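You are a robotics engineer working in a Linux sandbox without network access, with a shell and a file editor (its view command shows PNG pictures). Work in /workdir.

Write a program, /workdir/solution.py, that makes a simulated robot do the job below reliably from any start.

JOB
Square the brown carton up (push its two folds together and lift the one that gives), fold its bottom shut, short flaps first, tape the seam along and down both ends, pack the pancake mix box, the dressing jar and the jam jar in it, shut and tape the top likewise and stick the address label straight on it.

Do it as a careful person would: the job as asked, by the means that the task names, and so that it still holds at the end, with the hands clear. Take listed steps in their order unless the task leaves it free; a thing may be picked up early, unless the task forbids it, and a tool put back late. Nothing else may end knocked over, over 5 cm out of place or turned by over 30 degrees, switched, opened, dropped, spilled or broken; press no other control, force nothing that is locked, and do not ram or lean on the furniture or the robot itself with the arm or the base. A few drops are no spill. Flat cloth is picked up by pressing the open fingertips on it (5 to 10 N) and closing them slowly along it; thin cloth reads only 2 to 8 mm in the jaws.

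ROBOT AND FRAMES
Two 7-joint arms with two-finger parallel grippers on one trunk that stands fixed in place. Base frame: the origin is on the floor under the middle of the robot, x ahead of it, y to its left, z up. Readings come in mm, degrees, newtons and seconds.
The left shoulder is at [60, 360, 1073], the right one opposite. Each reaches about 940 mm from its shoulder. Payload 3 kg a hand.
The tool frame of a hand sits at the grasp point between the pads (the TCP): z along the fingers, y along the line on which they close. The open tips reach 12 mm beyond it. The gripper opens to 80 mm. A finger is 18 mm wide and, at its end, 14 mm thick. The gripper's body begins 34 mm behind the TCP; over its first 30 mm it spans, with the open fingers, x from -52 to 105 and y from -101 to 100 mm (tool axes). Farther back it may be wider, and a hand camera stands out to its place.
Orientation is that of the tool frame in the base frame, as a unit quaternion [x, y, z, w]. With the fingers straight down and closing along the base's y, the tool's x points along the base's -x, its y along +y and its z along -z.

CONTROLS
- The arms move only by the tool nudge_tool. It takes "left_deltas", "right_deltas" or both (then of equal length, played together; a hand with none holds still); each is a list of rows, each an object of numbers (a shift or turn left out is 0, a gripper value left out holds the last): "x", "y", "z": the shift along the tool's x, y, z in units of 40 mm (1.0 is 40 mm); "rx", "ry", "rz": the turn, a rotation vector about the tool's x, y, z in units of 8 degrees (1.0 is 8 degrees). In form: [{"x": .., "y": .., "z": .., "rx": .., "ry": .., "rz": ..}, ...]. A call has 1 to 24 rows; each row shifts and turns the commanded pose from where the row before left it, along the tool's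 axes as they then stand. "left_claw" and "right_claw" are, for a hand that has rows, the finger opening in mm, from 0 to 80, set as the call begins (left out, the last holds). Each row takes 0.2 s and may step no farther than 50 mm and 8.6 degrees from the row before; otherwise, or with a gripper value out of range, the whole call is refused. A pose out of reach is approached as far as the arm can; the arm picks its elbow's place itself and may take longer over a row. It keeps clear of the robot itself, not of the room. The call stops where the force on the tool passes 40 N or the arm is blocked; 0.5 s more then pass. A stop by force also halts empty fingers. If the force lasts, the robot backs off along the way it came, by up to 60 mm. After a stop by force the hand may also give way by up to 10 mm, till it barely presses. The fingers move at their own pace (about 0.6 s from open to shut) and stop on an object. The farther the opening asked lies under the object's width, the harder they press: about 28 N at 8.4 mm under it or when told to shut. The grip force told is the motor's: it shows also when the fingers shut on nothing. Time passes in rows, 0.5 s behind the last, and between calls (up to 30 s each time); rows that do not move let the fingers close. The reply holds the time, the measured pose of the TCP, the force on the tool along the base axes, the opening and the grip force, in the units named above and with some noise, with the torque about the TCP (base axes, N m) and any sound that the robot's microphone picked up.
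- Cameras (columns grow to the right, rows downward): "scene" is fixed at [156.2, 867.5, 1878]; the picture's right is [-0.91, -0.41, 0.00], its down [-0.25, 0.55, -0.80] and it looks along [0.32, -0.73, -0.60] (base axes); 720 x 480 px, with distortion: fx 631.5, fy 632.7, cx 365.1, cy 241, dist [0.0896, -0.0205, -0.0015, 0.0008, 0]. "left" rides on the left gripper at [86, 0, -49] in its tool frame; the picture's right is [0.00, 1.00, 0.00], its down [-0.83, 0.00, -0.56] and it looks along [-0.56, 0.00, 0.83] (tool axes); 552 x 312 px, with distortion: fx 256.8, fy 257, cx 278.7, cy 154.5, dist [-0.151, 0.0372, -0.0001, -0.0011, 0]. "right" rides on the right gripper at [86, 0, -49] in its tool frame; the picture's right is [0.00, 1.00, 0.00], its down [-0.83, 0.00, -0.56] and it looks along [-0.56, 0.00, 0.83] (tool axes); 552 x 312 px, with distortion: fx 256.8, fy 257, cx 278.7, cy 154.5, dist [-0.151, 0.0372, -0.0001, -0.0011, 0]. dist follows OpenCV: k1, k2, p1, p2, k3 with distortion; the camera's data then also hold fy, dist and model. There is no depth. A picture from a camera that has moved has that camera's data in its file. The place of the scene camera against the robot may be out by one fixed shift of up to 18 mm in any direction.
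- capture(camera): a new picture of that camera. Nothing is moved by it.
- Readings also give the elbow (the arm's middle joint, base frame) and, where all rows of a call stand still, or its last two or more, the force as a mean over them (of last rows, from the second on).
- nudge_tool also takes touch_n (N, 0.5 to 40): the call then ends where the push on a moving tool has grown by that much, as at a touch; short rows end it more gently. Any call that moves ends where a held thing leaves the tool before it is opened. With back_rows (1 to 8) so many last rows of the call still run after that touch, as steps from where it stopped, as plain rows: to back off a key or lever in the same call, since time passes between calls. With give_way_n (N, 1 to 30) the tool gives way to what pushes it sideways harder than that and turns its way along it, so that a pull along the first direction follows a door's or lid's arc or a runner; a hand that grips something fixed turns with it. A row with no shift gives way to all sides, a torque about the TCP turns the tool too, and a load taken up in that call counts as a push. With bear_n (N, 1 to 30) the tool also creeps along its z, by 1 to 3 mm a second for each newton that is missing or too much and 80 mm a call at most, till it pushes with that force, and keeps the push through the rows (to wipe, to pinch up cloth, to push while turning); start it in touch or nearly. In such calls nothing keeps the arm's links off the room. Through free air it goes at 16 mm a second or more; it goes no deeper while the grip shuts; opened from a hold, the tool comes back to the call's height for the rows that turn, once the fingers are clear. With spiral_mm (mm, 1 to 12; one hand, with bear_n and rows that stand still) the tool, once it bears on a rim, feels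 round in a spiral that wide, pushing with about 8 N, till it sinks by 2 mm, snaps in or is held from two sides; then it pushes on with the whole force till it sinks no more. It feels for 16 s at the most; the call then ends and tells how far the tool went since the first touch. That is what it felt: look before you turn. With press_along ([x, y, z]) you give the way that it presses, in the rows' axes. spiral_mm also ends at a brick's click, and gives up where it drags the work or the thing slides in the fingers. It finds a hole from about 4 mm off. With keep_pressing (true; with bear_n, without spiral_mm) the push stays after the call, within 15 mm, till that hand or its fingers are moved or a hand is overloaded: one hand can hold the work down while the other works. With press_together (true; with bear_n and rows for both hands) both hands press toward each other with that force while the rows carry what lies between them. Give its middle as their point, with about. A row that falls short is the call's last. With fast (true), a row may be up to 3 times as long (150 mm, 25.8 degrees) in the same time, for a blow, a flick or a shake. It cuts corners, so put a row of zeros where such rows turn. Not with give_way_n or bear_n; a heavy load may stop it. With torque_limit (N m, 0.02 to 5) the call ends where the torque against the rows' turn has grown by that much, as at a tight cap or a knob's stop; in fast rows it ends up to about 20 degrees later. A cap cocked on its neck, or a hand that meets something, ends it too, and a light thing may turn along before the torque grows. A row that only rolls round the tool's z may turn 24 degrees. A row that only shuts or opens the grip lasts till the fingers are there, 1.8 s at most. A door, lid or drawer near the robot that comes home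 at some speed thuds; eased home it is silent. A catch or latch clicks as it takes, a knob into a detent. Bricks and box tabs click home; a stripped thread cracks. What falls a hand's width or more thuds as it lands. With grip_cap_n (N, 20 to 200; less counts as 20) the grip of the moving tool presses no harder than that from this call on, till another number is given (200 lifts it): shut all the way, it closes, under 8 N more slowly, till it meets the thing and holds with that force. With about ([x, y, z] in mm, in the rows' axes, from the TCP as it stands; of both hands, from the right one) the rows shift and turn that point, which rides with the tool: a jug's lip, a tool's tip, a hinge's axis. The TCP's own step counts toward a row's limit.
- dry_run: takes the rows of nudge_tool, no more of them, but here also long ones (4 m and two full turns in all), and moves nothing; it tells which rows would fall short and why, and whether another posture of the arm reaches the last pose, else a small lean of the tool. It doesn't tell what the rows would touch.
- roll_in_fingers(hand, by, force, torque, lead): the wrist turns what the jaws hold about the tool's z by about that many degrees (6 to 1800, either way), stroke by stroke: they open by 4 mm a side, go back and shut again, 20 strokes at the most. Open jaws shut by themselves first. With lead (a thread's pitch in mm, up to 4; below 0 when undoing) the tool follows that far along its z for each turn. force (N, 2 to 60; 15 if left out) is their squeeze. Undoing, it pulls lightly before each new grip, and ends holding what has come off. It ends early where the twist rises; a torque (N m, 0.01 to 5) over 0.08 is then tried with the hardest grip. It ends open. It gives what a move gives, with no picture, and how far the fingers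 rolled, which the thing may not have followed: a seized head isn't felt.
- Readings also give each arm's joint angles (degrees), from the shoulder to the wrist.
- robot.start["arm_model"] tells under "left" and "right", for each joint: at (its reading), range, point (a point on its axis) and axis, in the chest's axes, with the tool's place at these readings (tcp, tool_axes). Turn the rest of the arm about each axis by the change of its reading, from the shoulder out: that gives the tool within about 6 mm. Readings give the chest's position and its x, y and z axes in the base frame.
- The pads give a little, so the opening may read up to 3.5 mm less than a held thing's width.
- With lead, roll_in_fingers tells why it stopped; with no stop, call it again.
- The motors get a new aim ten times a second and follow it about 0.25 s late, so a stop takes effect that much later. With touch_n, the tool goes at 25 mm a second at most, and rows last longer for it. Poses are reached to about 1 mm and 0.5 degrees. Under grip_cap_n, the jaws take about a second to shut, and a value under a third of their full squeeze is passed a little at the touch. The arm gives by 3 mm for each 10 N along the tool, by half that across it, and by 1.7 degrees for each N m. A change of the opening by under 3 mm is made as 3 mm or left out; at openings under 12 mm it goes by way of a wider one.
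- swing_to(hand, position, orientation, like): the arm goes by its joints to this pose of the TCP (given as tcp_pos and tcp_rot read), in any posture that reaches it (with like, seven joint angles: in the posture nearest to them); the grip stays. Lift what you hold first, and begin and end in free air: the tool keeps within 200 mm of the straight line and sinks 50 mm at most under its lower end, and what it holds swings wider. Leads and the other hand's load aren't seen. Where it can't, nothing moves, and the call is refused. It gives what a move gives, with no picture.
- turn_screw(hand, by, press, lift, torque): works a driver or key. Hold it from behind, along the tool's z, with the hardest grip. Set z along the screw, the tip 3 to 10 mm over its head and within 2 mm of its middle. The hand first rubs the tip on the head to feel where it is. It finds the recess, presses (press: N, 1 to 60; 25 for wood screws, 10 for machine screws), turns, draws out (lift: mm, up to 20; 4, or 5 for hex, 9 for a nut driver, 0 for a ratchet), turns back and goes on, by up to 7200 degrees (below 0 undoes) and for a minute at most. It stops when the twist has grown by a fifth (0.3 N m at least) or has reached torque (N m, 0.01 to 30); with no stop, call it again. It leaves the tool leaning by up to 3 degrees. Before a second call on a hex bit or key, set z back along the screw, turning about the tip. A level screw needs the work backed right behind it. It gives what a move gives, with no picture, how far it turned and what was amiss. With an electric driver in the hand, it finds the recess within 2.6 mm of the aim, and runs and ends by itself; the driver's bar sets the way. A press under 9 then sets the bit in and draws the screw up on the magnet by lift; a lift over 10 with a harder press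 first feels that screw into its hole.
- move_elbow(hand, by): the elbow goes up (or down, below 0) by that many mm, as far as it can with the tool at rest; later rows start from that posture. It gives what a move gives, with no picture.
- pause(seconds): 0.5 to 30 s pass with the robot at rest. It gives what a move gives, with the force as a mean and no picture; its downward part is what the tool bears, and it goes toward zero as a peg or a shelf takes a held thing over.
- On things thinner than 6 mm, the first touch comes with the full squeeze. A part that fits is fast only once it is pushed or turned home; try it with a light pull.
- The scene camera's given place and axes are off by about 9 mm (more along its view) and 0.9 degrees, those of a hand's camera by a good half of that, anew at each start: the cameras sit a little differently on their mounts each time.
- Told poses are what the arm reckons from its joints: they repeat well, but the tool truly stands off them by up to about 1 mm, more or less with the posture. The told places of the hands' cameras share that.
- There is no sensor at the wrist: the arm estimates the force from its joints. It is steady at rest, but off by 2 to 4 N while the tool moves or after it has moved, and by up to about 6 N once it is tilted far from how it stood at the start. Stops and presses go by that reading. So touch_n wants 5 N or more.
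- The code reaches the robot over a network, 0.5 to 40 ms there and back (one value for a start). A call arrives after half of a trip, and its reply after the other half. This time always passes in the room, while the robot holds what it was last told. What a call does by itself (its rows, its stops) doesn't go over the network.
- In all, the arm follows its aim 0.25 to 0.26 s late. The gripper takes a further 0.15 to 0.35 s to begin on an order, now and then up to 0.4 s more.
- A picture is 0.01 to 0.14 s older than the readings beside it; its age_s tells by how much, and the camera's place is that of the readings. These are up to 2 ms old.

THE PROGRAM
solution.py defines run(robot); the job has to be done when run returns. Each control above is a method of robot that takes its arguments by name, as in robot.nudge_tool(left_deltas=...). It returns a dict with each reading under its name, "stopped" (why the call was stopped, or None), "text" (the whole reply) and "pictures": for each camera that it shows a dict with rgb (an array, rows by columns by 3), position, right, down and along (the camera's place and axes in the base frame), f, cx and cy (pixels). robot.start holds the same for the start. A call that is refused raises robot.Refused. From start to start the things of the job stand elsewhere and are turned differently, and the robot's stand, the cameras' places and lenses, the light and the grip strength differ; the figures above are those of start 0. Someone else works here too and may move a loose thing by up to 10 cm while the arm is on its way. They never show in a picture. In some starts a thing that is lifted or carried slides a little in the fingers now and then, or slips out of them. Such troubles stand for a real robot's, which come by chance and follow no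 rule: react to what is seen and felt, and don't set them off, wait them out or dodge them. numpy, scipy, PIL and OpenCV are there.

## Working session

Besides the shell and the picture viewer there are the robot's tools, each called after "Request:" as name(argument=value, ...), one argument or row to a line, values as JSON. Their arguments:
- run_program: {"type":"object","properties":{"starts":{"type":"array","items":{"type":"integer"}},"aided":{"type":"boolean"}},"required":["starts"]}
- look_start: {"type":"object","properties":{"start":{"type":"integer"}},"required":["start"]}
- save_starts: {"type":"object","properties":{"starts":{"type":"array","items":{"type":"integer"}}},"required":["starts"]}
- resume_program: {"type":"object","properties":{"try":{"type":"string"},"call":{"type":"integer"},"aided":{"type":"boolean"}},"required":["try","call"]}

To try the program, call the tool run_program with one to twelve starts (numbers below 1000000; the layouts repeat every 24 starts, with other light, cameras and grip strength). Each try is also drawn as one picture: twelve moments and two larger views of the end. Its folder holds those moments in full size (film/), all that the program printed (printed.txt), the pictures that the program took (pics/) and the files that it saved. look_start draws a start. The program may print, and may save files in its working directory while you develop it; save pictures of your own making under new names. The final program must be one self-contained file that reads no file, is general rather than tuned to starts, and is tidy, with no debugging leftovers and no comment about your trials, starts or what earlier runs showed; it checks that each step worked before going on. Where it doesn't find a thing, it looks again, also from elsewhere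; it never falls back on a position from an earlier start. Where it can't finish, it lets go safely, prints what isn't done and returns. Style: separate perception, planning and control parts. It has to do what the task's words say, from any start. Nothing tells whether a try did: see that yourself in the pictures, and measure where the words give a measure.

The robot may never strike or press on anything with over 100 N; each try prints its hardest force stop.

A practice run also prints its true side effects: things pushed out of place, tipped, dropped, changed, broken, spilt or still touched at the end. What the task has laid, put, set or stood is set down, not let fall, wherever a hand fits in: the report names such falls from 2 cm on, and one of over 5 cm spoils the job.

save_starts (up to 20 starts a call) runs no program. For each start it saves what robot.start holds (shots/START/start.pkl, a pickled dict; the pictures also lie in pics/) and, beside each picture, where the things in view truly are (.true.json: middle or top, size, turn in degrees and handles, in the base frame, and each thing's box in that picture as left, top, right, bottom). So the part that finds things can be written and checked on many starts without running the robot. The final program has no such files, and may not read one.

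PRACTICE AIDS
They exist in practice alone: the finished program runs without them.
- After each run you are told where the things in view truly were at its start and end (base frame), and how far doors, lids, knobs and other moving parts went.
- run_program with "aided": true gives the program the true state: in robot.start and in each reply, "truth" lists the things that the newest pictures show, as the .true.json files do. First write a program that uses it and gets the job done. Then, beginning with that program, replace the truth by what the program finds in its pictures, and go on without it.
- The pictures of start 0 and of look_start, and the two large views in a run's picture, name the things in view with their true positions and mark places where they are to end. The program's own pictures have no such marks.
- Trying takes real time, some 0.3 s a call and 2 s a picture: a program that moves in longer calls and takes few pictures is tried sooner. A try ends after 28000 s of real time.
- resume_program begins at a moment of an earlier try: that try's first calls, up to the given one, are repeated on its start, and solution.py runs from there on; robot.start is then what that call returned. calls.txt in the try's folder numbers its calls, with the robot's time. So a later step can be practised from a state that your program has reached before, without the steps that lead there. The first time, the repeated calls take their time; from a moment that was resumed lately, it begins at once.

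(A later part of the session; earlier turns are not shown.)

Request:
run_program(
  starts=[5,12,16,15,19,21,23,18,20,1,14,7],
  aided=true,
)

```text
start 5: the program ran to its end; ended at 1613 s after 754 calls; force stops 0; side effects: none; picture: runs/083_start5/film.png
truly, at the start (base frame, mm): brown carton middle [681.0, -242.0, 742.0], turned -102.0 degrees; pancake mix box middle [648.0, -35.0, 761.0], turned 104.0 degrees; brown carton inside top [637.0, -233.0, 818.0], turned -102.0 degrees; dressing jar middle [801.0, -81.0, 772.0], turned 121.0 degrees; jam jar middle [775.0, 87.0, 772.0], turned 156.0 degrees; address label middle [646.0, -572.0, 815.0], turned -94.0 degrees; brown carton back bottom flap middle [563.0, -371.0, 751.0], turned to 0.0 degrees (shut 90.0, open 0.0); brown carton right bottom flap middle [561.0, -401.0, 744.0], turned to -0.0 degrees (shut 90.0, open 0.0); brown carton front bottom flap middle [594.0, -224.0, 742.0], turned to 0.0 degrees (shut 90.0, open 0.0); brown carton back wall middle [650.0, -389.0, 751.0], turned to 178.0 degrees (shut 90.0, open 0.0); brown carton left bottom flap middle [604.0, -196.0, 748.0], turned to 0.0 degrees (shut 90.0, open 0.0); brown carton left wall middle [687.0, -213.0, 748.0], turned to 2.0 degrees (shut 90.0, open 0.0); label feeder middle [672.0, -574.0, 777.0], turned -94.0 degrees; brown carton back top flap middle [737.0, -407.0, 751.0], turned to 0.0 degrees (shut 90.0, open 0.0)
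truly, at the end (base frame, mm): brown carton middle [651.0, -270.0, 792.0], turned -179.0 degrees; dressing jar middle [708.0, -194.0, 780.0], turned 88.0 degrees; jam jar middle [590.0, -195.0, 780.0], turned -48.0 degrees; address label middle [647.0, -156.0, 845.0], turned -89.0 degrees; label feeder middle [672.0, -574.0, 777.0], turned -94.0 degrees; brown carton right top flap middle [578.0, -193.0, 839.0], turned to 89.9 degrees (shut 90.0, open 0.0); brown carton front top flap middle [650.0, -232.0, 843.0], turned to 90.1 degrees (shut 90.0, open 0.0)
truly, parts that move: brown carton back bottom flap turns from 90 (shut) to 0 (open) degrees: 0 at the start, -1.4 to 90.3 on the way, 90 at the end; brown carton right bottom flap turns from 90 (shut) to 0 (open) degrees: -0 at the start, -0 to 109.7 on the way, 89.7 at the end; brown carton front bottom flap turns from 90 (shut) to 0 (open) degrees: 0 at the start, -1 to 90.3 on the way, 90 at the end; brown carton back wall turns from 90 (shut) to 0 (open) degrees: 178 at the start, 45 to 178 on the way, 92.2 at the end; brown carton left bottom flap turns from 90 (shut) to 0 (open) degrees: 0 at the start, 0 to 108 on the way, 89.7 at the end; brown carton left wall turns from 90 (shut) to 0 (open) degrees: 2 at the start, 2 to 135 on the way, 87.8 at the end; brown carton back top flap turns from 90 (shut) to 0 (open) degrees: 0 at the start, -97.2 to 90.3 on the way, 90.2 at the end; brown carton left top flap turns from 90 (shut) to 0 (open) degrees: 0 at the start, -1.1 to 110.3 on the way, 89.9 at the end
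DONE 1613

start 12: the program ran to its end; ended at 1591 s after 717 calls; force stops 0; side effects: none; picture: runs/083_start12/film.png
truly, at the start (base frame, mm): brown carton middle [659.0, -230.0, 742.0], turned -91.0 degrees; pancake mix box middle [613.0, -52.0, 761.0], turned 0.0 degrees; brown carton inside top [614.0, -229.0, 818.0], turned -91.0 degrees; dressing jar middle [806.0, -34.0, 772.0], turned 122.0 degrees; jam jar middle [630.0, 37.0, 772.0], turned -76.0 degrees; address label middle [688.0, -590.0, 815.0], turned -88.0 degrees; brown carton back bottom flap middle [569.0, -379.0, 751.0], turned to 0.0 degrees (shut 90.0, open 0.0); brown carton back wall middle [657.0, -380.0, 751.0], turned to 178.0 degrees (shut 90.0, open 0.0); brown carton front bottom flap middle [570.0, -229.0, 742.0], turned to 0.0 degrees (shut 90.0, open 0.0); brown carton left bottom flap middle [574.0, -199.0, 748.0], turned to 0.0 degrees (shut 90.0, open 0.0); brown carton left wall middle [659.0, -200.0, 748.0], turned to 2.0 degrees (shut 90.0, open 0.0); brown carton back top flap middle [746.0, -381.0, 751.0], turned to 0.0 degrees (shut 90.0, open 0.0); label feeder middle [714.0, -589.0, 777.0], turned -88.0 degrees; brown carton front top flap middle [748.0, -231.0, 742.0], turned to 0.0 degrees (shut 90.0, open 0.0); brown carton left top flap middle [744.0, -201.0, 748.0], turned to 0.0 degrees (shut 90.0, open 0.0)
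truly, at the end (base frame, mm): brown carton middle [650.0, -283.0, 792.0], turned 179.0 degrees; pancake mix box middle [650.0, -206.0, 764.0], turned 89.0 degrees; brown carton inside top [652.0, -206.0, 748.0], turned 179.0 degrees; dressing jar middle [707.0, -206.0, 780.0], turned 117.0 degrees; jam jar middle [593.0, -204.0, 780.0], turned 25.0 degrees; address label middle [659.0, -169.0, 845.0], turned -91.0 degrees; brown carton front top flap middle [651.0, -245.0, 843.0], turned to 90.0 degrees (shut 90.0, open 0.0); brown carton right top flap middle [580.0, -203.0, 839.0], turned to 89.9 degrees (shut 90.0, open 0.0); label feeder middle [714.0, -589.0, 777.0], turned -88.0 degrees
truly, parts that move: brown carton back bottom flap turns from 90 (shut) to 0 (open) degrees: 0 at the start, -1.8 to 90.3 on the way, 90 at the end; brown carton back wall turns from 90 (shut) to 0 (open) degrees: 178 at the start, 45 to 178 on the way, 92.3 at the end; brown carton front bottom flap turns from 90 (shut) to 0 (open) degrees: 0 at the start, -0.1 to 90.3 on the way, 90 at the end; brown carton left bottom flap turns from 90 (shut) to 0 (open) degrees: 0 at the start, 0 to 109.4 on the way, 89.7 at the end; brown carton left wall turns from 90 (shut) to 0 (open) degrees: 2 at the start, 2 to 135 on the way, 87.7 at the end; brown carton back top flap turns from 90 (shut) to 0 (open) degrees: 0 at the start, -96.3 to 90.3 on the way, 90.2 at the end; brown carton front top flap turns from 90 (shut) to 0 (open) degrees: 0 at the start, -97.1 to 90.3 on the way, 90 at the end; brown carton left top flap turns from 90 (shut) to 0 (open) degrees: 0 at the start, -1.1 to 108.9 on the way, 89.9 at the end
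DONE 1591

start 16: the program ran to its end; ended at 1638 s after 768 calls; force stops 1, the hardest at 40 N; side effects: none; picture: runs/083_start16/film.png
truly, at the start (base frame, mm): brown carton middle [679.0, -221.0, 742.0], turned -81.0 degrees; pancake mix box middle [802.0, -12.0, 761.0], turned 102.0 degrees; brown carton inside top [635.0, -228.0, 818.0], turned -81.0 degrees; dressing jar middle [611.0, 5.0, 772.0], turned -25.0 degrees; jam jar middle [703.0, -24.0, 772.0], turned 148.0 degrees; address label middle [651.0, -586.0, 815.0], turned -117.0 degrees; brown carton back bottom flap middle [615.0, -383.0, 751.0], turned to 0.0 degrees (shut 90.0, open 0.0); brown carton back wall middle [702.0, -369.0, 751.0], turned to 178.0 degrees (shut 90.0, open 0.0); brown carton front bottom flap middle [591.0, -235.0, 742.0], turned to 0.0 degrees (shut 90.0, open 0.0); brown carton left bottom flap middle [590.0, -205.0, 748.0], turned to 0.0 degrees (shut 90.0, open 0.0); label feeder middle [674.0, -598.0, 777.0], turned -117.0 degrees; brown carton left wall middle [674.0, -191.0, 748.0], turned to 2.0 degrees (shut 90.0, open 0.0); brown carton back top flap middle [790.0, -355.0, 751.0], turned to 0.0 degrees (shut 90.0, open 0.0); brown carton front top flap middle [767.0, -207.0, 742.0], turned to 0.0 degrees (shut 90.0, open 0.0); brown carton left top flap middle [758.0, -178.0, 748.0], turned to 0.0 degrees (shut 90.0, open 0.0)
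truly, at the end (base frame, mm): brown carton middle [649.0, -286.0, 792.0], turned 179.0 degrees; pancake mix box middle [645.0, -209.0, 764.0], turned 89.0 degrees; jam jar middle [588.0, -208.0, 780.0], turned -33.0 degrees; address label middle [655.0, -174.0, 845.0], turned -91.0 degrees; label feeder middle [674.0, -598.0, 777.0], turned -117.0 degrees; brown carton right top flap middle [578.0, -207.0, 839.0], turned to 89.9 degrees (shut 90.0, open 0.0); brown carton front top flap middle [649.0, -248.0, 843.0], turned to 90.1 degrees (shut 90.0, open 0.0)
truly, parts that move: brown carton back bottom flap turns from 90 (shut) to 0 (open) degrees: 0 at the start, -1.4 to 90.3 on the way, 90 at the end; brown carton back wall turns from 90 (shut) to 0 (open) degrees: 178 at the start, 45 to 178 on the way, 91.9 at the end; brown carton front bottom flap turns from 90 (shut) to 0 (open) degrees: 0 at the start, -1 to 90.3 on the way, 90 at the end; brown carton left bottom flap turns from 90 (shut) to 0 (open) degrees: 0 at the start, 0 to 109.1 on the way, 89.7 at the end; brown carton left wall turns from 90 (shut) to 0 (open) degrees: 2 at the start, 2 to 135 on the way, 88.1 at the end; brown carton back top flap turns from 90 (shut) to 0 (open) degrees: 0 at the start, -97.8 to 90.3 on the way, 90.2 at the end; brown carton front top flap turns from 90 (shut) to 0 (open) degrees: 0 at the start, -98.9 to 90.3 on the way, 90.1 at the end; brown carton left top flap turns from 90 (shut) to 0 (open) degrees: 0 at the start, -0.4 to 105.1 on the way, 89.9 at the end
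DONE 1638

start 15: the program ran to its end; ended at 1540 s after 696 calls; force stops 0; side effects: none; picture: runs/083_start15/film.png
truly, at the start (base frame, mm): brown carton middle [679.0, -294.0, 742.0], turned -80.0 degrees; pancake mix box middle [665.0, 43.0, 761.0], turned 87.0 degrees; brown carton inside top [635.0, -302.0, 818.0], turned -80.0 degrees; dressing jar middle [762.0, 36.0, 772.0], turned 27.0 degrees; jam jar middle [787.0, -50.0, 772.0], turned 74.0 degrees; address label middle [693.0, -642.0, 815.0], turned -106.0 degrees; brown carton back bottom flap middle [616.0, -457.0, 751.0], turned to 0.0 degrees (shut 90.0, open 0.0); brown carton right bottom flap middle [625.0, -486.0, 744.0], turned to -0.0 degrees (shut 90.0, open 0.0); brown carton front bottom flap middle [591.0, -309.0, 742.0], turned to 0.0 degrees (shut 90.0, open 0.0); brown carton left bottom flap middle [590.0, -279.0, 748.0], turned to 0.0 degrees (shut 90.0, open 0.0); brown carton back wall middle [703.0, -442.0, 751.0], turned to 178.0 degrees (shut 90.0, open 0.0); label feeder middle [718.0, -649.0, 777.0], turned -106.0 degrees; brown carton left wall middle [674.0, -265.0, 748.0], turned to 2.0 degrees (shut 90.0, open 0.0); leaflet middle [931.0, -157.0, 885.0], turned -94.0 degrees; brown carton back top flap middle [791.0, -428.0, 751.0], turned to 0.0 degrees (shut 90.0, open 0.0)
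truly, at the end (base frame, mm): brown carton middle [640.0, -287.0, 792.0], turned -179.0 degrees; pancake mix box middle [639.0, -212.0, 764.0], turned -89.0 degrees; brown carton inside top [639.0, -210.0, 748.0], turned -179.0 degrees; dressing jar middle [695.0, -213.0, 780.0], turned 38.0 degrees; jam jar middle [582.0, -212.0, 780.0], turned -35.0 degrees; address label middle [641.0, -176.0, 845.0], turned -90.0 degrees; brown carton right top flap middle [568.0, -210.0, 839.0], turned to 89.9 degrees (shut 90.0, open 0.0); brown carton front top flap middle [640.0, -249.0, 843.0], turned to 90.1 degrees (shut 90.0, open 0.0); brown carton right wall middle [530.0, -211.0, 792.0], turned to 87.7 degrees (shut 90.0, open 0.0)
truly, parts that move: brown carton back bottom flap turns from 90 (shut) to 0 (open) degrees: 0 at the start, -1.6 to 90.3 on the way, 90 at the end; brown carton right bottom flap turns from 90 (shut) to 0 (open) degrees: -0 at the start, -0 to 109.5 on the way, 89.7 at the end; brown carton front bottom flap turns from 90 (shut) to 0 (open) degrees: 0 at the start, -0.3 to 90.3 on the way, 90 at the end; brown carton left bottom flap turns from 90 (shut) to 0 (open) degrees: 0 at the start, 0 to 105.3 on the way, 89.7 at the end; brown carton back wall turns from 90 (shut) to 0 (open) degrees: 178 at the start, 45 to 178 on the way, 92.3 at the end; brown carton left wall turns from 90 (shut) to 0 (open) degrees: 2 at the start, 2 to 135 on the way, 87.7 at the end; brown carton back top flap turns from 90 (shut) to 0 (open) degrees: 0 at the start, -98.1 to 90.3 on the way, 90.3 at the end; brown carton front top flap turns from 90 (shut) to 0 (open) degrees: 0 at the start, -97.6 to 90.3 on the way, 90.1 at the end
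DONE 1540

start 19: the program ran to its end; ended at 1763 s after 804 calls; force stops 0; side effects: none; picture: runs/083_start19/film.png
truly, at the start (base frame, mm): brown carton middle [698.0, -269.0, 742.0], turned -74.0 degrees; pancake mix box middle [786.0, 38.0, 761.0], turned 53.0 degrees; brown carton inside top [655.0, -282.0, 818.0], turned -74.0 degrees; dressing jar middle [692.0, -98.0, 772.0], turned 27.0 degrees; jam jar middle [665.0, -20.0, 772.0], turned -177.0 degrees; address label middle [731.0, -594.0, 815.0], turned -71.0 degrees; brown carton back bottom flap middle [654.0, -438.0, 751.0], turned to 0.0 degrees (shut 90.0, open 0.0); brown carton right bottom flap middle [666.0, -466.0, 744.0], turned to -0.0 degrees (shut 90.0, open 0.0); brown carton front bottom flap middle [612.0, -294.0, 742.0], turned to 0.0 degrees (shut 90.0, open 0.0); brown carton left bottom flap middle [608.0, -264.0, 748.0], turned to 0.0 degrees (shut 90.0, open 0.0); brown carton back wall middle [739.0, -413.0, 751.0], turned to 178.0 degrees (shut 90.0, open 0.0); label feeder middle [756.0, -586.0, 777.0], turned -71.0 degrees; brown carton left wall middle [689.0, -241.0, 748.0], turned to 2.0 degrees (shut 90.0, open 0.0); brown carton left top flap middle [771.0, -217.0, 748.0], turned to 0.0 degrees (shut 90.0, open 0.0); brown carton front top flap middle [783.0, -245.0, 742.0], turned to 0.0 degrees (shut 90.0, open 0.0); leaflet middle [971.0, -120.0, 885.0], turned -90.0 degrees
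truly, at the end (base frame, mm): brown carton middle [649.0, -286.0, 792.0], turned 179.0 degrees; pancake mix box middle [649.0, -209.0, 764.0], turned 89.0 degrees; address label middle [656.0, -173.0, 845.0], turned -91.0 degrees; brown carton front top flap middle [649.0, -247.0, 843.0], turned to 90.1 degrees (shut 90.0, open 0.0); brown carton right top flap middle [579.0, -206.0, 839.0], turned to 89.8 degrees (shut 90.0, open 0.0)
truly, parts that move: brown carton back bottom flap turns from 90 (shut) to 0 (open) degrees: 0 at the start, -1.9 to 90.3 on the way, 90 at the end; brown carton right bottom flap turns from 90 (shut) to 0 (open) degrees: -0 at the start, -0.1 to 108.5 on the way, 89.7 at the end; brown carton front bottom flap turns from 90 (shut) to 0 (open) degrees: 0 at the start, -0.1 to 90.3 on the way, 90 at the end; brown carton left bottom flap turns from 90 (shut) to 0 (open) degrees: 0 at the start, 0 to 104.9 on the way, 89.7 at the end; brown carton back wall turns from 90 (shut) to 0 (open) degrees: 178 at the start, 45 to 178 on the way, 91.7 at the end; brown carton left wall turns from 90 (shut) to 0 (open) degrees: 2 at the start, 2 to 135 on the way, 88.3 at the end; brown carton left top flap turns from 90 (shut) to 0 (open) degrees: 0 at the start, -1.5 to 109.8 on the way, 89.8 at the end; brown carton front top flap turns from 90 (shut) to 0 (open) degrees: 0 at the start, -99 to 90.3 on the way, 90.1 at the end
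DONE 1762

start 21: the program ran to its end; ended at 165 s after 106 calls; force stops 0; side effects: none; picture: runs/083_start21/film.png
truly, at the start (base frame, mm): pancake mix box middle [696.0, 43.0, 761.0], turned 90.0 degrees; brown carton inside top [615.0, -281.0, 818.0], turned -67.0 degrees; dressing jar middle [817.0, 80.0, 772.0], turned -142.0 degrees; jam jar middle [774.0, -73.0, 772.0], turned 9.0 degrees; address label middle [628.0, -643.0, 815.0], turned -115.0 degrees; brown carton left bottom flap middle [566.0, -269.0, 748.0], turned to 0.0 degrees (shut 90.0, open 0.0); brown carton front bottom flap middle [574.0, -298.0, 742.0], turned to 0.0 degrees (shut 90.0, open 0.0); brown carton back bottom flap middle [632.0, -436.0, 751.0], turned to 0.0 degrees (shut 90.0, open 0.0); brown carton right bottom flap middle [648.0, -463.0, 744.0], turned to -0.0 degrees (shut 90.0, open 0.0); brown carton left wall middle [644.0, -236.0, 748.0], turned to 2.0 degrees (shut 90.0, open 0.0); brown carton back wall middle [714.0, -402.0, 751.0], turned to 178.0 degrees (shut 90.0, open 0.0); label feeder middle [652.0, -654.0, 777.0], turned -115.0 degrees; brown carton left top flap middle [723.0, -203.0, 748.0], turned to 0.0 degrees (shut 90.0, open 0.0)
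truly, at the end (base frame, mm): pancake mix box middle [735.0, 35.0, 761.0], turned 90.0 degrees; brown carton inside top [626.0, -263.0, 818.0], turned -73.0 degrees; dressing jar middle [817.0, 80.0, 772.0], turned -142.0 degrees; jam jar middle [647.0, 81.0, 772.0], turned 9.0 degrees; address label middle [628.0, -643.0, 815.0], turned -115.0 degrees; brown carton back bottom flap middle [628.0, -419.0, 751.0], turned to 0.0 degrees (shut 90.0, open 0.0); label feeder middle [652.0, -654.0, 777.0], turned -115.0 degrees
truly, parts that move: brown carton left bottom flap turns from 90 (shut) to 0 (open) degrees: 0 at the start, 0 to 0 on the way, 0 at the end; brown carton front bottom flap turns from 90 (shut) to 0 (open) degrees: 0 at the start, 0 to 0 on the way, 0 at the end; brown carton back bottom flap turns from 90 (shut) to 0 (open) degrees: 0 at the start, 0 to 0 on the way, 0 at the end; brown carton right bottom flap turns from 90 (shut) to 0 (open) degrees: -0 at the start, -0 to -0 on the way, -0 at the end; brown carton left wall turns from 90 (shut) to 0 (open) degrees: 2 at the start, 2 to 2 on the way, 2 at the end; brown carton back wall turns from 90 (shut) to 0 (open) degrees: 178 at the start, 178 to 178 on the way, 178 at the end; brown carton left top flap turns from 90 (shut) to 0 (open) degrees: 0 at the start, 0 to 0 on the way, 0 at the end; brown carton back top flap turns from 90 (shut) to 0 (open) degrees: 0 at the start, 0 to 0 on the way, 0 at the end
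FAIL the left hand finds no way there

start 23: the program ran to its end; ended at 1676 s after 778 calls; force stops 0; side effects: none; picture: runs/083_start23/film.png
truly, at the start (base frame, mm): brown carton middle [707.0, -255.0, 742.0], turned -90.0 degrees; pancake mix box middle [690.0, 32.0, 761.0], turned 149.0 degrees; brown carton inside top [662.0, -255.0, 818.0], turned -90.0 degrees; dressing jar middle [742.0, -115.0, 772.0], turned -94.0 degrees; jam jar middle [789.0, 54.0, 772.0], turned 6.0 degrees; address label middle [687.0, -615.0, 815.0], turned -90.0 degrees; brown carton back bottom flap middle [618.0, -405.0, 751.0], turned to 0.0 degrees (shut 90.0, open 0.0); brown carton right bottom flap middle [622.0, -435.0, 744.0], turned to -0.0 degrees (shut 90.0, open 0.0); brown carton front bottom flap middle [618.0, -255.0, 742.0], turned to 0.0 degrees (shut 90.0, open 0.0); brown carton left bottom flap middle [622.0, -225.0, 748.0], turned to 0.0 degrees (shut 90.0, open 0.0); brown carton back wall middle [707.0, -405.0, 751.0], turned to 178.0 degrees (shut 90.0, open 0.0)
truly, at the end (base frame, mm): brown carton middle [649.0, -289.0, 792.0], turned -180.0 degrees; dressing jar middle [704.0, -217.0, 780.0], turned -19.0 degrees; address label middle [654.0, -176.0, 845.0], turned -90.0 degrees; brown carton right top flap middle [578.0, -211.0, 839.0], turned to 89.9 degrees (shut 90.0, open 0.0); brown carton front top flap middle [649.0, -251.0, 843.0], turned to 90.1 degrees (shut 90.0, open 0.0); label feeder middle [713.0, -615.0, 777.0], turned -90.0 degrees; brown carton right wall middle [540.0, -212.0, 792.0], turned to 88.3 degrees (shut 90.0, open 0.0)
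truly, parts that move: brown carton back bottom flap turns from 90 (shut) to 0 (open) degrees: 0 at the start, -1.3 to 90.3 on the way, 90 at the end; brown carton right bottom flap turns from 90 (shut) to 0 (open) degrees: -0 at the start, -0.2 to 109.2 on the way, 89.7 at the end; brown carton front bottom flap turns from 90 (shut) to 0 (open) degrees: 0 at the start, -2.6 to 90.3 on the way, 90 at the end; brown carton left bottom flap turns from 90 (shut) to 0 (open) degrees: 0 at the start, 0 to 109.5 on the way, 89.7 at the end; brown carton back wall turns from 90 (shut) to 0 (open) degrees: 178 at the start, 45 to 178 on the way, 91.7 at the end; brown carton back top flap turns from 90 (shut) to 0 (open) degrees: 0 at the start, -98.4 to 90.3 on the way, 90.2 at the end; brown carton left wall turns from 90 (shut) to 0 (open) degrees: 2 at the start, 2 to 135 on the way, 88.3 at the end; brown carton left top flap turns from 90 (shut) to 0 (open) degrees: 0 at the start, -1.1 to 107.6 on the way, 89.9 at the end
DONE 1676

start 18: the program ran to its end; ended at 1767 s after 803 calls; force stops 0; side effects: none; picture: runs/083_start18/film.png
truly, at the start (base frame, mm): brown carton middle [664.0, -209.0, 742.0], turned -78.0 degrees; pancake mix box middle [614.0, -4.0, 761.0], turned -79.0 degrees; brown carton inside top [620.0, -218.0, 818.0], turned -78.0 degrees; dressing jar middle [795.0, -48.0, 772.0], turned 93.0 degrees; jam jar middle [715.0, 15.0, 772.0], turned 140.0 degrees; address label middle [637.0, -576.0, 815.0], turned -97.0 degrees; brown carton back bottom flap middle [608.0, -374.0, 751.0], turned to 0.0 degrees (shut 90.0, open 0.0); brown carton right bottom flap middle [618.0, -402.0, 744.0], turned to -0.0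 degrees (shut 90.0, open 0.0); brown carton front bottom flap middle [577.0, -227.0, 742.0], turned to 0.0 degrees (shut 90.0, open 0.0); brown carton left bottom flap middle [575.0, -197.0, 748.0], turned to 0.0 degrees (shut 90.0, open 0.0); brown carton back wall middle [695.0, -356.0, 751.0], turned to 178.0 degrees (shut 90.0, open 0.0); brown carton right wall middle [701.0, -385.0, 744.0], turned to 2.0 degrees (shut 90.0, open 0.0); brown carton left wall middle [658.0, -179.0, 748.0], turned to 2.0 degrees (shut 90.0, open 0.0); label feeder middle [663.0, -579.0, 777.0], turned -97.0 degrees; brown carton back top flap middle [782.0, -338.0, 751.0], turned to 0.0 degrees (shut 90.0, open 0.0); brown carton right top flap middle [784.0, -368.0, 744.0], turned to -0.0 degrees (shut 90.0, open 0.0)
truly, at the end (base frame, mm): brown carton middle [654.0, -266.0, 792.0], turned -177.0 degrees; dressing jar middle [704.0, -186.0, 780.0], turned -21.0 degrees; jam jar middle [587.0, -194.0, 780.0], turned -7.0 degrees; address label middle [652.0, -155.0, 845.0], turned -87.0 degrees; label feeder middle [663.0, -579.0, 777.0], turned -97.0 degrees; brown carton right top flap middle [580.0, -192.0, 839.0], turned to 89.9 degrees (shut 90.0, open 0.0); brown carton front top flap middle [653.0, -228.0, 843.0], turned to 90.1 degrees (shut 90.0, open 0.0)
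truly, parts that move: brown carton back bottom flap turns from 90 (shut) to 0 (open) degrees: 0 at the start, -1.7 to 90.3 on the way, 90 at the end; brown carton right bottom flap turns from 90 (shut) to 0 (open) degrees: -0 at the start, -0 to 109.6 on the way, 89.7 at the end; brown carton front bottom flap turns from 90 (shut) to 0 (open) degrees: 0 at the start, -0.2 to 90.3 on the way, 90 at the end; brown carton left bottom flap turns from 90 (shut) to 0 (open) degrees: 0 at the start, 0 to 105.2 on the way, 89.7 at the end; brown carton back wall turns from 90 (shut) to 0 (open) degrees: 178 at the start, 45 to 178 on the way, 91.9 at the end; brown carton right wall turns from 90 (shut) to 0 (open) degrees: 2 at the start, 2 to 135 on the way, 88.1 at the end; brown carton left wall turns from 90 (shut) to 0 (open) degrees: 2 at the start, 2 to 135 on the way, 88.1 at the end; brown carton back top flap turns from 90 (shut) to 0 (open) degrees: 0 at the start, -96.9 to 90.3 on the way, 90.2 at the end
DONE 1767

start 20: the program ran to its end; ended at 1651 s after 753 calls; force stops 1, the hardest at 45 N; side effects: none; picture: runs/083_start20/film.png
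truly, at the start (base frame, mm): brown carton middle [665.0, -221.0, 742.0], turned -81.0 degrees; pancake mix box middle [663.0, -49.0, 761.0], turned 3.0 degrees; brown carton inside top [621.0, -227.0, 818.0], turned -81.0 degrees; dressing jar middle [641.0, 65.0, 772.0], turned -3.0 degrees; jam jar middle [833.0, 58.0, 772.0], turned -115.0 degrees; address label middle [731.0, -588.0, 815.0], turned -119.0 degrees; brown carton back bottom flap middle [600.0, -382.0, 751.0], turned to 0.0 degrees (shut 90.0, open 0.0); brown carton front bottom flap middle [578.0, -234.0, 742.0], turned to 0.0 degrees (shut 90.0, open 0.0); brown carton left bottom flap middle [577.0, -204.0, 748.0], turned to 0.0 degrees (shut 90.0, open 0.0); brown carton back wall middle [688.0, -369.0, 751.0], turned to 178.0 degrees (shut 90.0, open 0.0); brown carton left wall middle [661.0, -191.0, 748.0], turned to 2.0 degrees (shut 90.0, open 0.0); brown carton back top flap middle [776.0, -356.0, 751.0], turned to 0.0 degrees (shut 90.0, open 0.0); brown carton front top flap middle [753.0, -207.0, 742.0], turned to 0.0 degrees (shut 90.0, open 0.0); brown carton left top flap middle [745.0, -178.0, 748.0], turned to 0.0 degrees (shut 90.0, open 0.0)
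truly, at the end (base frame, mm): brown carton middle [649.0, -284.0, 792.0], turned 179.0 degrees; pancake mix box middle [648.0, -207.0, 764.0], turned 88.0 degrees; dressing jar middle [706.0, -208.0, 780.0], turned -41.0 degrees; jam jar middle [589.0, -204.0, 780.0], turned -170.0 degrees; address label middle [654.0, -170.0, 845.0], turned -92.0 degrees; brown carton front top flap middle [650.0, -246.0, 843.0], turned to 90.1 degrees (shut 90.0, open 0.0); brown carton right top flap middle [579.0, -204.0, 839.0], turned to 89.9 degrees (shut 90.0, open 0.0)
truly, parts that move: brown carton back bottom flap turns from 90 (shut) to 0 (open) degrees: 0 at the start, -2.2 to 90.3 on the way, 90 at the end; brown carton front bottom flap turns from 90 (shut) to 0 (open) degrees: 0 at the start, -0.8 to 90.3 on the way, 90 at the end; brown carton left bottom flap turns from 90 (shut) to 0 (open) degrees: 0 at the start, 0 to 106.1 on the way, 89.7 at the end; brown carton back wall turns from 90 (shut) to 0 (open) degrees: 178 at the start, 45 to 178 on the way, 92.1 at the end; brown carton left wall turns from 90 (shut) to 0 (open) degrees: 2 at the start, 2 to 135 on the way, 87.9 at the end; brown carton back top flap turns from 90 (shut) to 0 (open) degrees: 0 at the start, -96.9 to 90.3 on the way, 90.2 at the end; brown carton front top flap turns from 90 (shut) to 0 (open) degrees: 0 at the start, -98.7 to 90.3 on the way, 90.1 at the end; brown carton left top flap turns from 90 (shut) to 0 (open) degrees: 0 at the start, -0.8 to 108.9 on the way, 89.9 at the end
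DONE 1651

start 1: the program ran to its end; ended at 1802 s after 856 calls; force stops 1, the hardest at 40 N; side effects: none; picture: runs/083_start1/film.png
truly, at the start (base frame, mm): brown carton middle [647.0, -283.0, 742.0], turned -81.0 degrees; pancake mix box middle [620.0, -51.0, 761.0], turned -74.0 degrees; brown carton inside top [603.0, -290.0, 818.0], turned -81.0 degrees; dressing jar middle [750.0, -15.0, 772.0], turned -46.0 degrees; jam jar middle [732.0, -99.0, 772.0], turned -108.0 degrees; address label middle [657.0, -616.0, 815.0], turned -76.0 degrees; brown carton front bottom flap middle [559.0, -297.0, 742.0], turned to 0.0 degrees (shut 90.0, open 0.0); brown carton left bottom flap middle [558.0, -267.0, 748.0], turned to 0.0 degrees (shut 90.0, open 0.0); brown carton back bottom flap middle [582.0, -445.0, 751.0], turned to 0.0 degrees (shut 90.0, open 0.0); brown carton right bottom flap middle [591.0, -474.0, 744.0], turned to -0.0 degrees (shut 90.0, open 0.0); brown carton left wall middle [642.0, -253.0, 748.0], turned to 2.0 degrees (shut 90.0, open 0.0); brown carton back wall middle [670.0, -431.0, 751.0], turned to 178.0 degrees (shut 90.0, open 0.0)
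truly, at the end (base frame, mm): brown carton middle [650.0, -285.0, 792.0], turned -179.0 degrees; pancake mix box middle [648.0, -205.0, 764.0], turned 91.0 degrees; brown carton inside top [649.0, -208.0, 748.0], turned -179.0 degrees; dressing jar middle [707.0, -209.0, 780.0], turned 29.0 degrees; jam jar middle [589.0, -210.0, 780.0], turned 100.0 degrees; address label middle [643.0, -171.0, 845.0], turned -89.0 degrees; label feeder middle [683.0, -610.0, 777.0], turned -76.0 degrees; brown carton right top flap middle [578.0, -208.0, 839.0], turned to 89.9 degrees (shut 90.0, open 0.0); brown carton front top flap middle [650.0, -247.0, 843.0], turned to 90.0 degrees (shut 90.0, open 0.0); brown carton right wall middle [539.0, -209.0, 792.0], turned to 87.7 degrees (shut 90.0, open 0.0)
truly, parts that move: brown carton front bottom flap turns from 90 (shut) to 0 (open) degrees: 0 at the start, -0.7 to 90.3 on the way, 90 at the end; brown carton left bottom flap turns from 90 (shut) to 0 (open) degrees: 0 at the start, 0 to 107.3 on the way, 89.7 at the end; brown carton back bottom flap turns from 90 (shut) to 0 (open) degrees: 0 at the start, -2 to 90.3 on the way, 90 at the end; brown carton right bottom flap turns from 90 (shut) to 0 (open) degrees: -0 at the start, -0.1 to 108.2 on the way, 89.7 at the end; brown carton left wall turns from 90 (shut) to 0 (open) degrees: 2 at the start, 2 to 135 on the way, 87.7 at the end; brown carton back wall turns from 90 (shut) to 0 (open) degrees: 178 at the start, 45 to 178 on the way, 92.3 at the end; brown carton back top flap turns from 90 (shut) to 0 (open) degrees: 0 at the start, -95.5 to 90.3 on the way, 90.2 at the end; brown carton front top flap turns from 90 (shut) to 0 (open) degrees: 0 at the start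, -97.7 to 90.3 on the way, 90 at the end
DONE 1802

start 14: the program ran to its end; ended at 1245 s after 598 calls; force stops 0; side effects: none; picture: runs/083_start14/film.png
truly, at the start (base frame, mm): pancake mix box middle [665.0, 72.0, 761.0], turned -45.0 degrees; brown carton inside top [662.0, -255.0, 818.0], turned -90.0 degrees; dressing jar middle [810.0, -85.0, 772.0], turned 26.0 degrees; jam jar middle [774.0, 36.0, 772.0], turned -124.0 degrees; address label middle [687.0, -615.0, 815.0], turned -90.0 degrees; brown carton back bottom flap middle [618.0, -405.0, 751.0], turned to 0.0 degrees (shut 90.0, open 0.0); brown carton right bottom flap middle [622.0, -435.0, 744.0], turned to -0.0 degrees (shut 90.0, open 0.0); brown carton front bottom flap middle [618.0, -255.0, 742.0], turned to 0.0 degrees (shut 90.0, open 0.0); brown carton left bottom flap middle [622.0, -225.0, 748.0], turned to 0.0 degrees (shut 90.0, open 0.0); brown carton back wall middle [707.0, -405.0, 751.0], turned to 178.0 degrees (shut 90.0, open 0.0); brown carton right wall middle [707.0, -435.0, 744.0], turned to 2.0 degrees (shut 90.0, open 0.0); brown carton left wall middle [707.0, -225.0, 748.0], turned to 2.0 degrees (shut 90.0, open 0.0)
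truly, at the end (base frame, mm): pancake mix box middle [665.0, 72.0, 761.0], turned -45.0 degrees; dressing jar middle [798.0, -37.0, 772.0], turned 30.0 degrees; jam jar middle [774.0, 36.0, 772.0], turned -124.0 degrees; address label middle [687.0, -615.0, 815.0], turned -90.0 degrees; label feeder middle [713.0, -615.0, 777.0], turned -90.0 degrees
truly, parts that move: brown carton back bottom flap turns from 90 (shut) to 0 (open) degrees: 0 at the start, -1.9 to 90.3 on the way, 89.2 at the end; brown carton right bottom flap turns from 90 (shut) to 0 (open) degrees: -0 at the start, -0.2 to 106.4 on the way, 89.7 at the end; brown carton front bottom flap turns from 90 (shut) to 0 (open) degrees: 0 at the start, -1.7 to 90.3 on the way, 89.6 at the end; brown carton left bottom flap turns from 90 (shut) to 0 (open) degrees: 0 at the start, 0 to 107.9 on the way, 89.7 at the end; brown carton back wall turns from 90 (shut) to 0 (open) degrees: 178 at the start, 45.2 to 178 on the way, 92.4 at the end; brown carton right wall turns from 90 (shut) to 0 (open) degrees: 2 at the start, 2 to 134.8 on the way, 87.6 at the end; brown carton left wall turns from 90 (shut) to 0 (open) degrees: 2 at the start, 2 to 134.8 on the way, 87.6 at the end; brown carton back top flap turns from 90 (shut) to 0 (open) degrees: 0 at the start, -0.2 to 9.3 on the way, 0.4 at the end
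FAIL the tape has not stuck all along the seam and down both ends

start 7: the program ran to its end; ended at 1616 s after 727 calls; force stops 0; side effects: none; picture: runs/083_start7/film.png
truly, at the start (base frame, mm): brown carton middle [707.0, -255.0, 742.0], turned -90.0 degrees; pancake mix box middle [638.0, 47.0, 761.0], turned -108.0 degrees; brown carton inside top [662.0, -255.0, 818.0], turned -90.0 degrees; dressing jar middle [617.0, -99.0, 772.0], turned -44.0 degrees; jam jar middle [784.0, 63.0, 772.0], turned 93.0 degrees; address label middle [687.0, -615.0, 815.0], turned -90.0 degrees; brown carton back bottom flap middle [618.0, -405.0, 751.0], turned to 0.0 degrees (shut 90.0, open 0.0); brown carton right bottom flap middle [622.0, -435.0, 744.0], turned to -0.0 degrees (shut 90.0, open 0.0); brown carton back wall middle [707.0, -405.0, 751.0], turned to 178.0 degrees (shut 90.0, open 0.0); brown carton front bottom flap middle [618.0, -255.0, 742.0], turned to 0.0 degrees (shut 90.0, open 0.0); brown carton left bottom flap middle [622.0, -225.0, 748.0], turned to 0.0 degrees (shut 90.0, open 0.0); brown carton left wall middle [707.0, -225.0, 748.0], turned to 2.0 degrees (shut 90.0, open 0.0); brown carton back top flap middle [796.0, -405.0, 751.0], turned to 0.0 degrees (shut 90.0, open 0.0); label feeder middle [713.0, -615.0, 777.0], turned -90.0 degrees; brown carton front top flap middle [796.0, -255.0, 742.0], turned to 0.0 degrees (shut 90.0, open 0.0); brown carton left top flap middle [792.0, -225.0, 748.0], turned to 0.0 degrees (shut 90.0, open 0.0)
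truly, at the end (base frame, mm): brown carton middle [649.0, -285.0, 792.0], turned 179.0 degrees; dressing jar middle [708.0, -208.0, 780.0], turned -79.0 degrees; jam jar middle [594.0, -206.0, 780.0], turned -136.0 degrees; address label middle [648.0, -171.0, 845.0], turned -91.0 degrees; brown carton front top flap middle [650.0, -246.0, 843.0], turned to 90.1 degrees (shut 90.0, open 0.0); brown carton right top flap middle [579.0, -205.0, 839.0], turned to 89.7 degrees (shut 90.0, open 0.0); label feeder middle [713.0, -615.0, 777.0], turned -90.0 degrees
truly, parts that move: brown carton back bottom flap turns from 90 (shut) to 0 (open) degrees: 0 at the start, -2 to 90.3 on the way, 90 at the end; brown carton right bottom flap turns from 90 (shut) to 0 (open) degrees: -0 at the start, -0.1 to 108.9 on the way, 89.7 at the end; brown carton back wall turns from 90 (shut) to 0 (open) degrees: 178 at the start, 45 to 178 on the way, 92.2 at the end; brown carton front bottom flap turns from 90 (shut) to 0 (open) degrees: 0 at the start, -0.1 to 90.3 on the way, 90 at the end; brown carton left bottom flap turns from 90 (shut) to 0 (open) degrees: 0 at the start, 0 to 103.5 on the way, 89.7 at the end; brown carton left wall turns from 90 (shut) to 0 (open) degrees: 2 at the start, 2 to 135 on the way, 87.8 at the end; brown carton back top flap turns from 90 (shut) to 0 (open) degrees: 0 at the start, -98.3 to 90.3 on the way, 90.1 at the end; brown carton front top flap turns from 90 (shut) to 0 (open) degrees: 0 at the start, -97.9 to 90.3 on the way, 90.1 at the end
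DONE 1616
```

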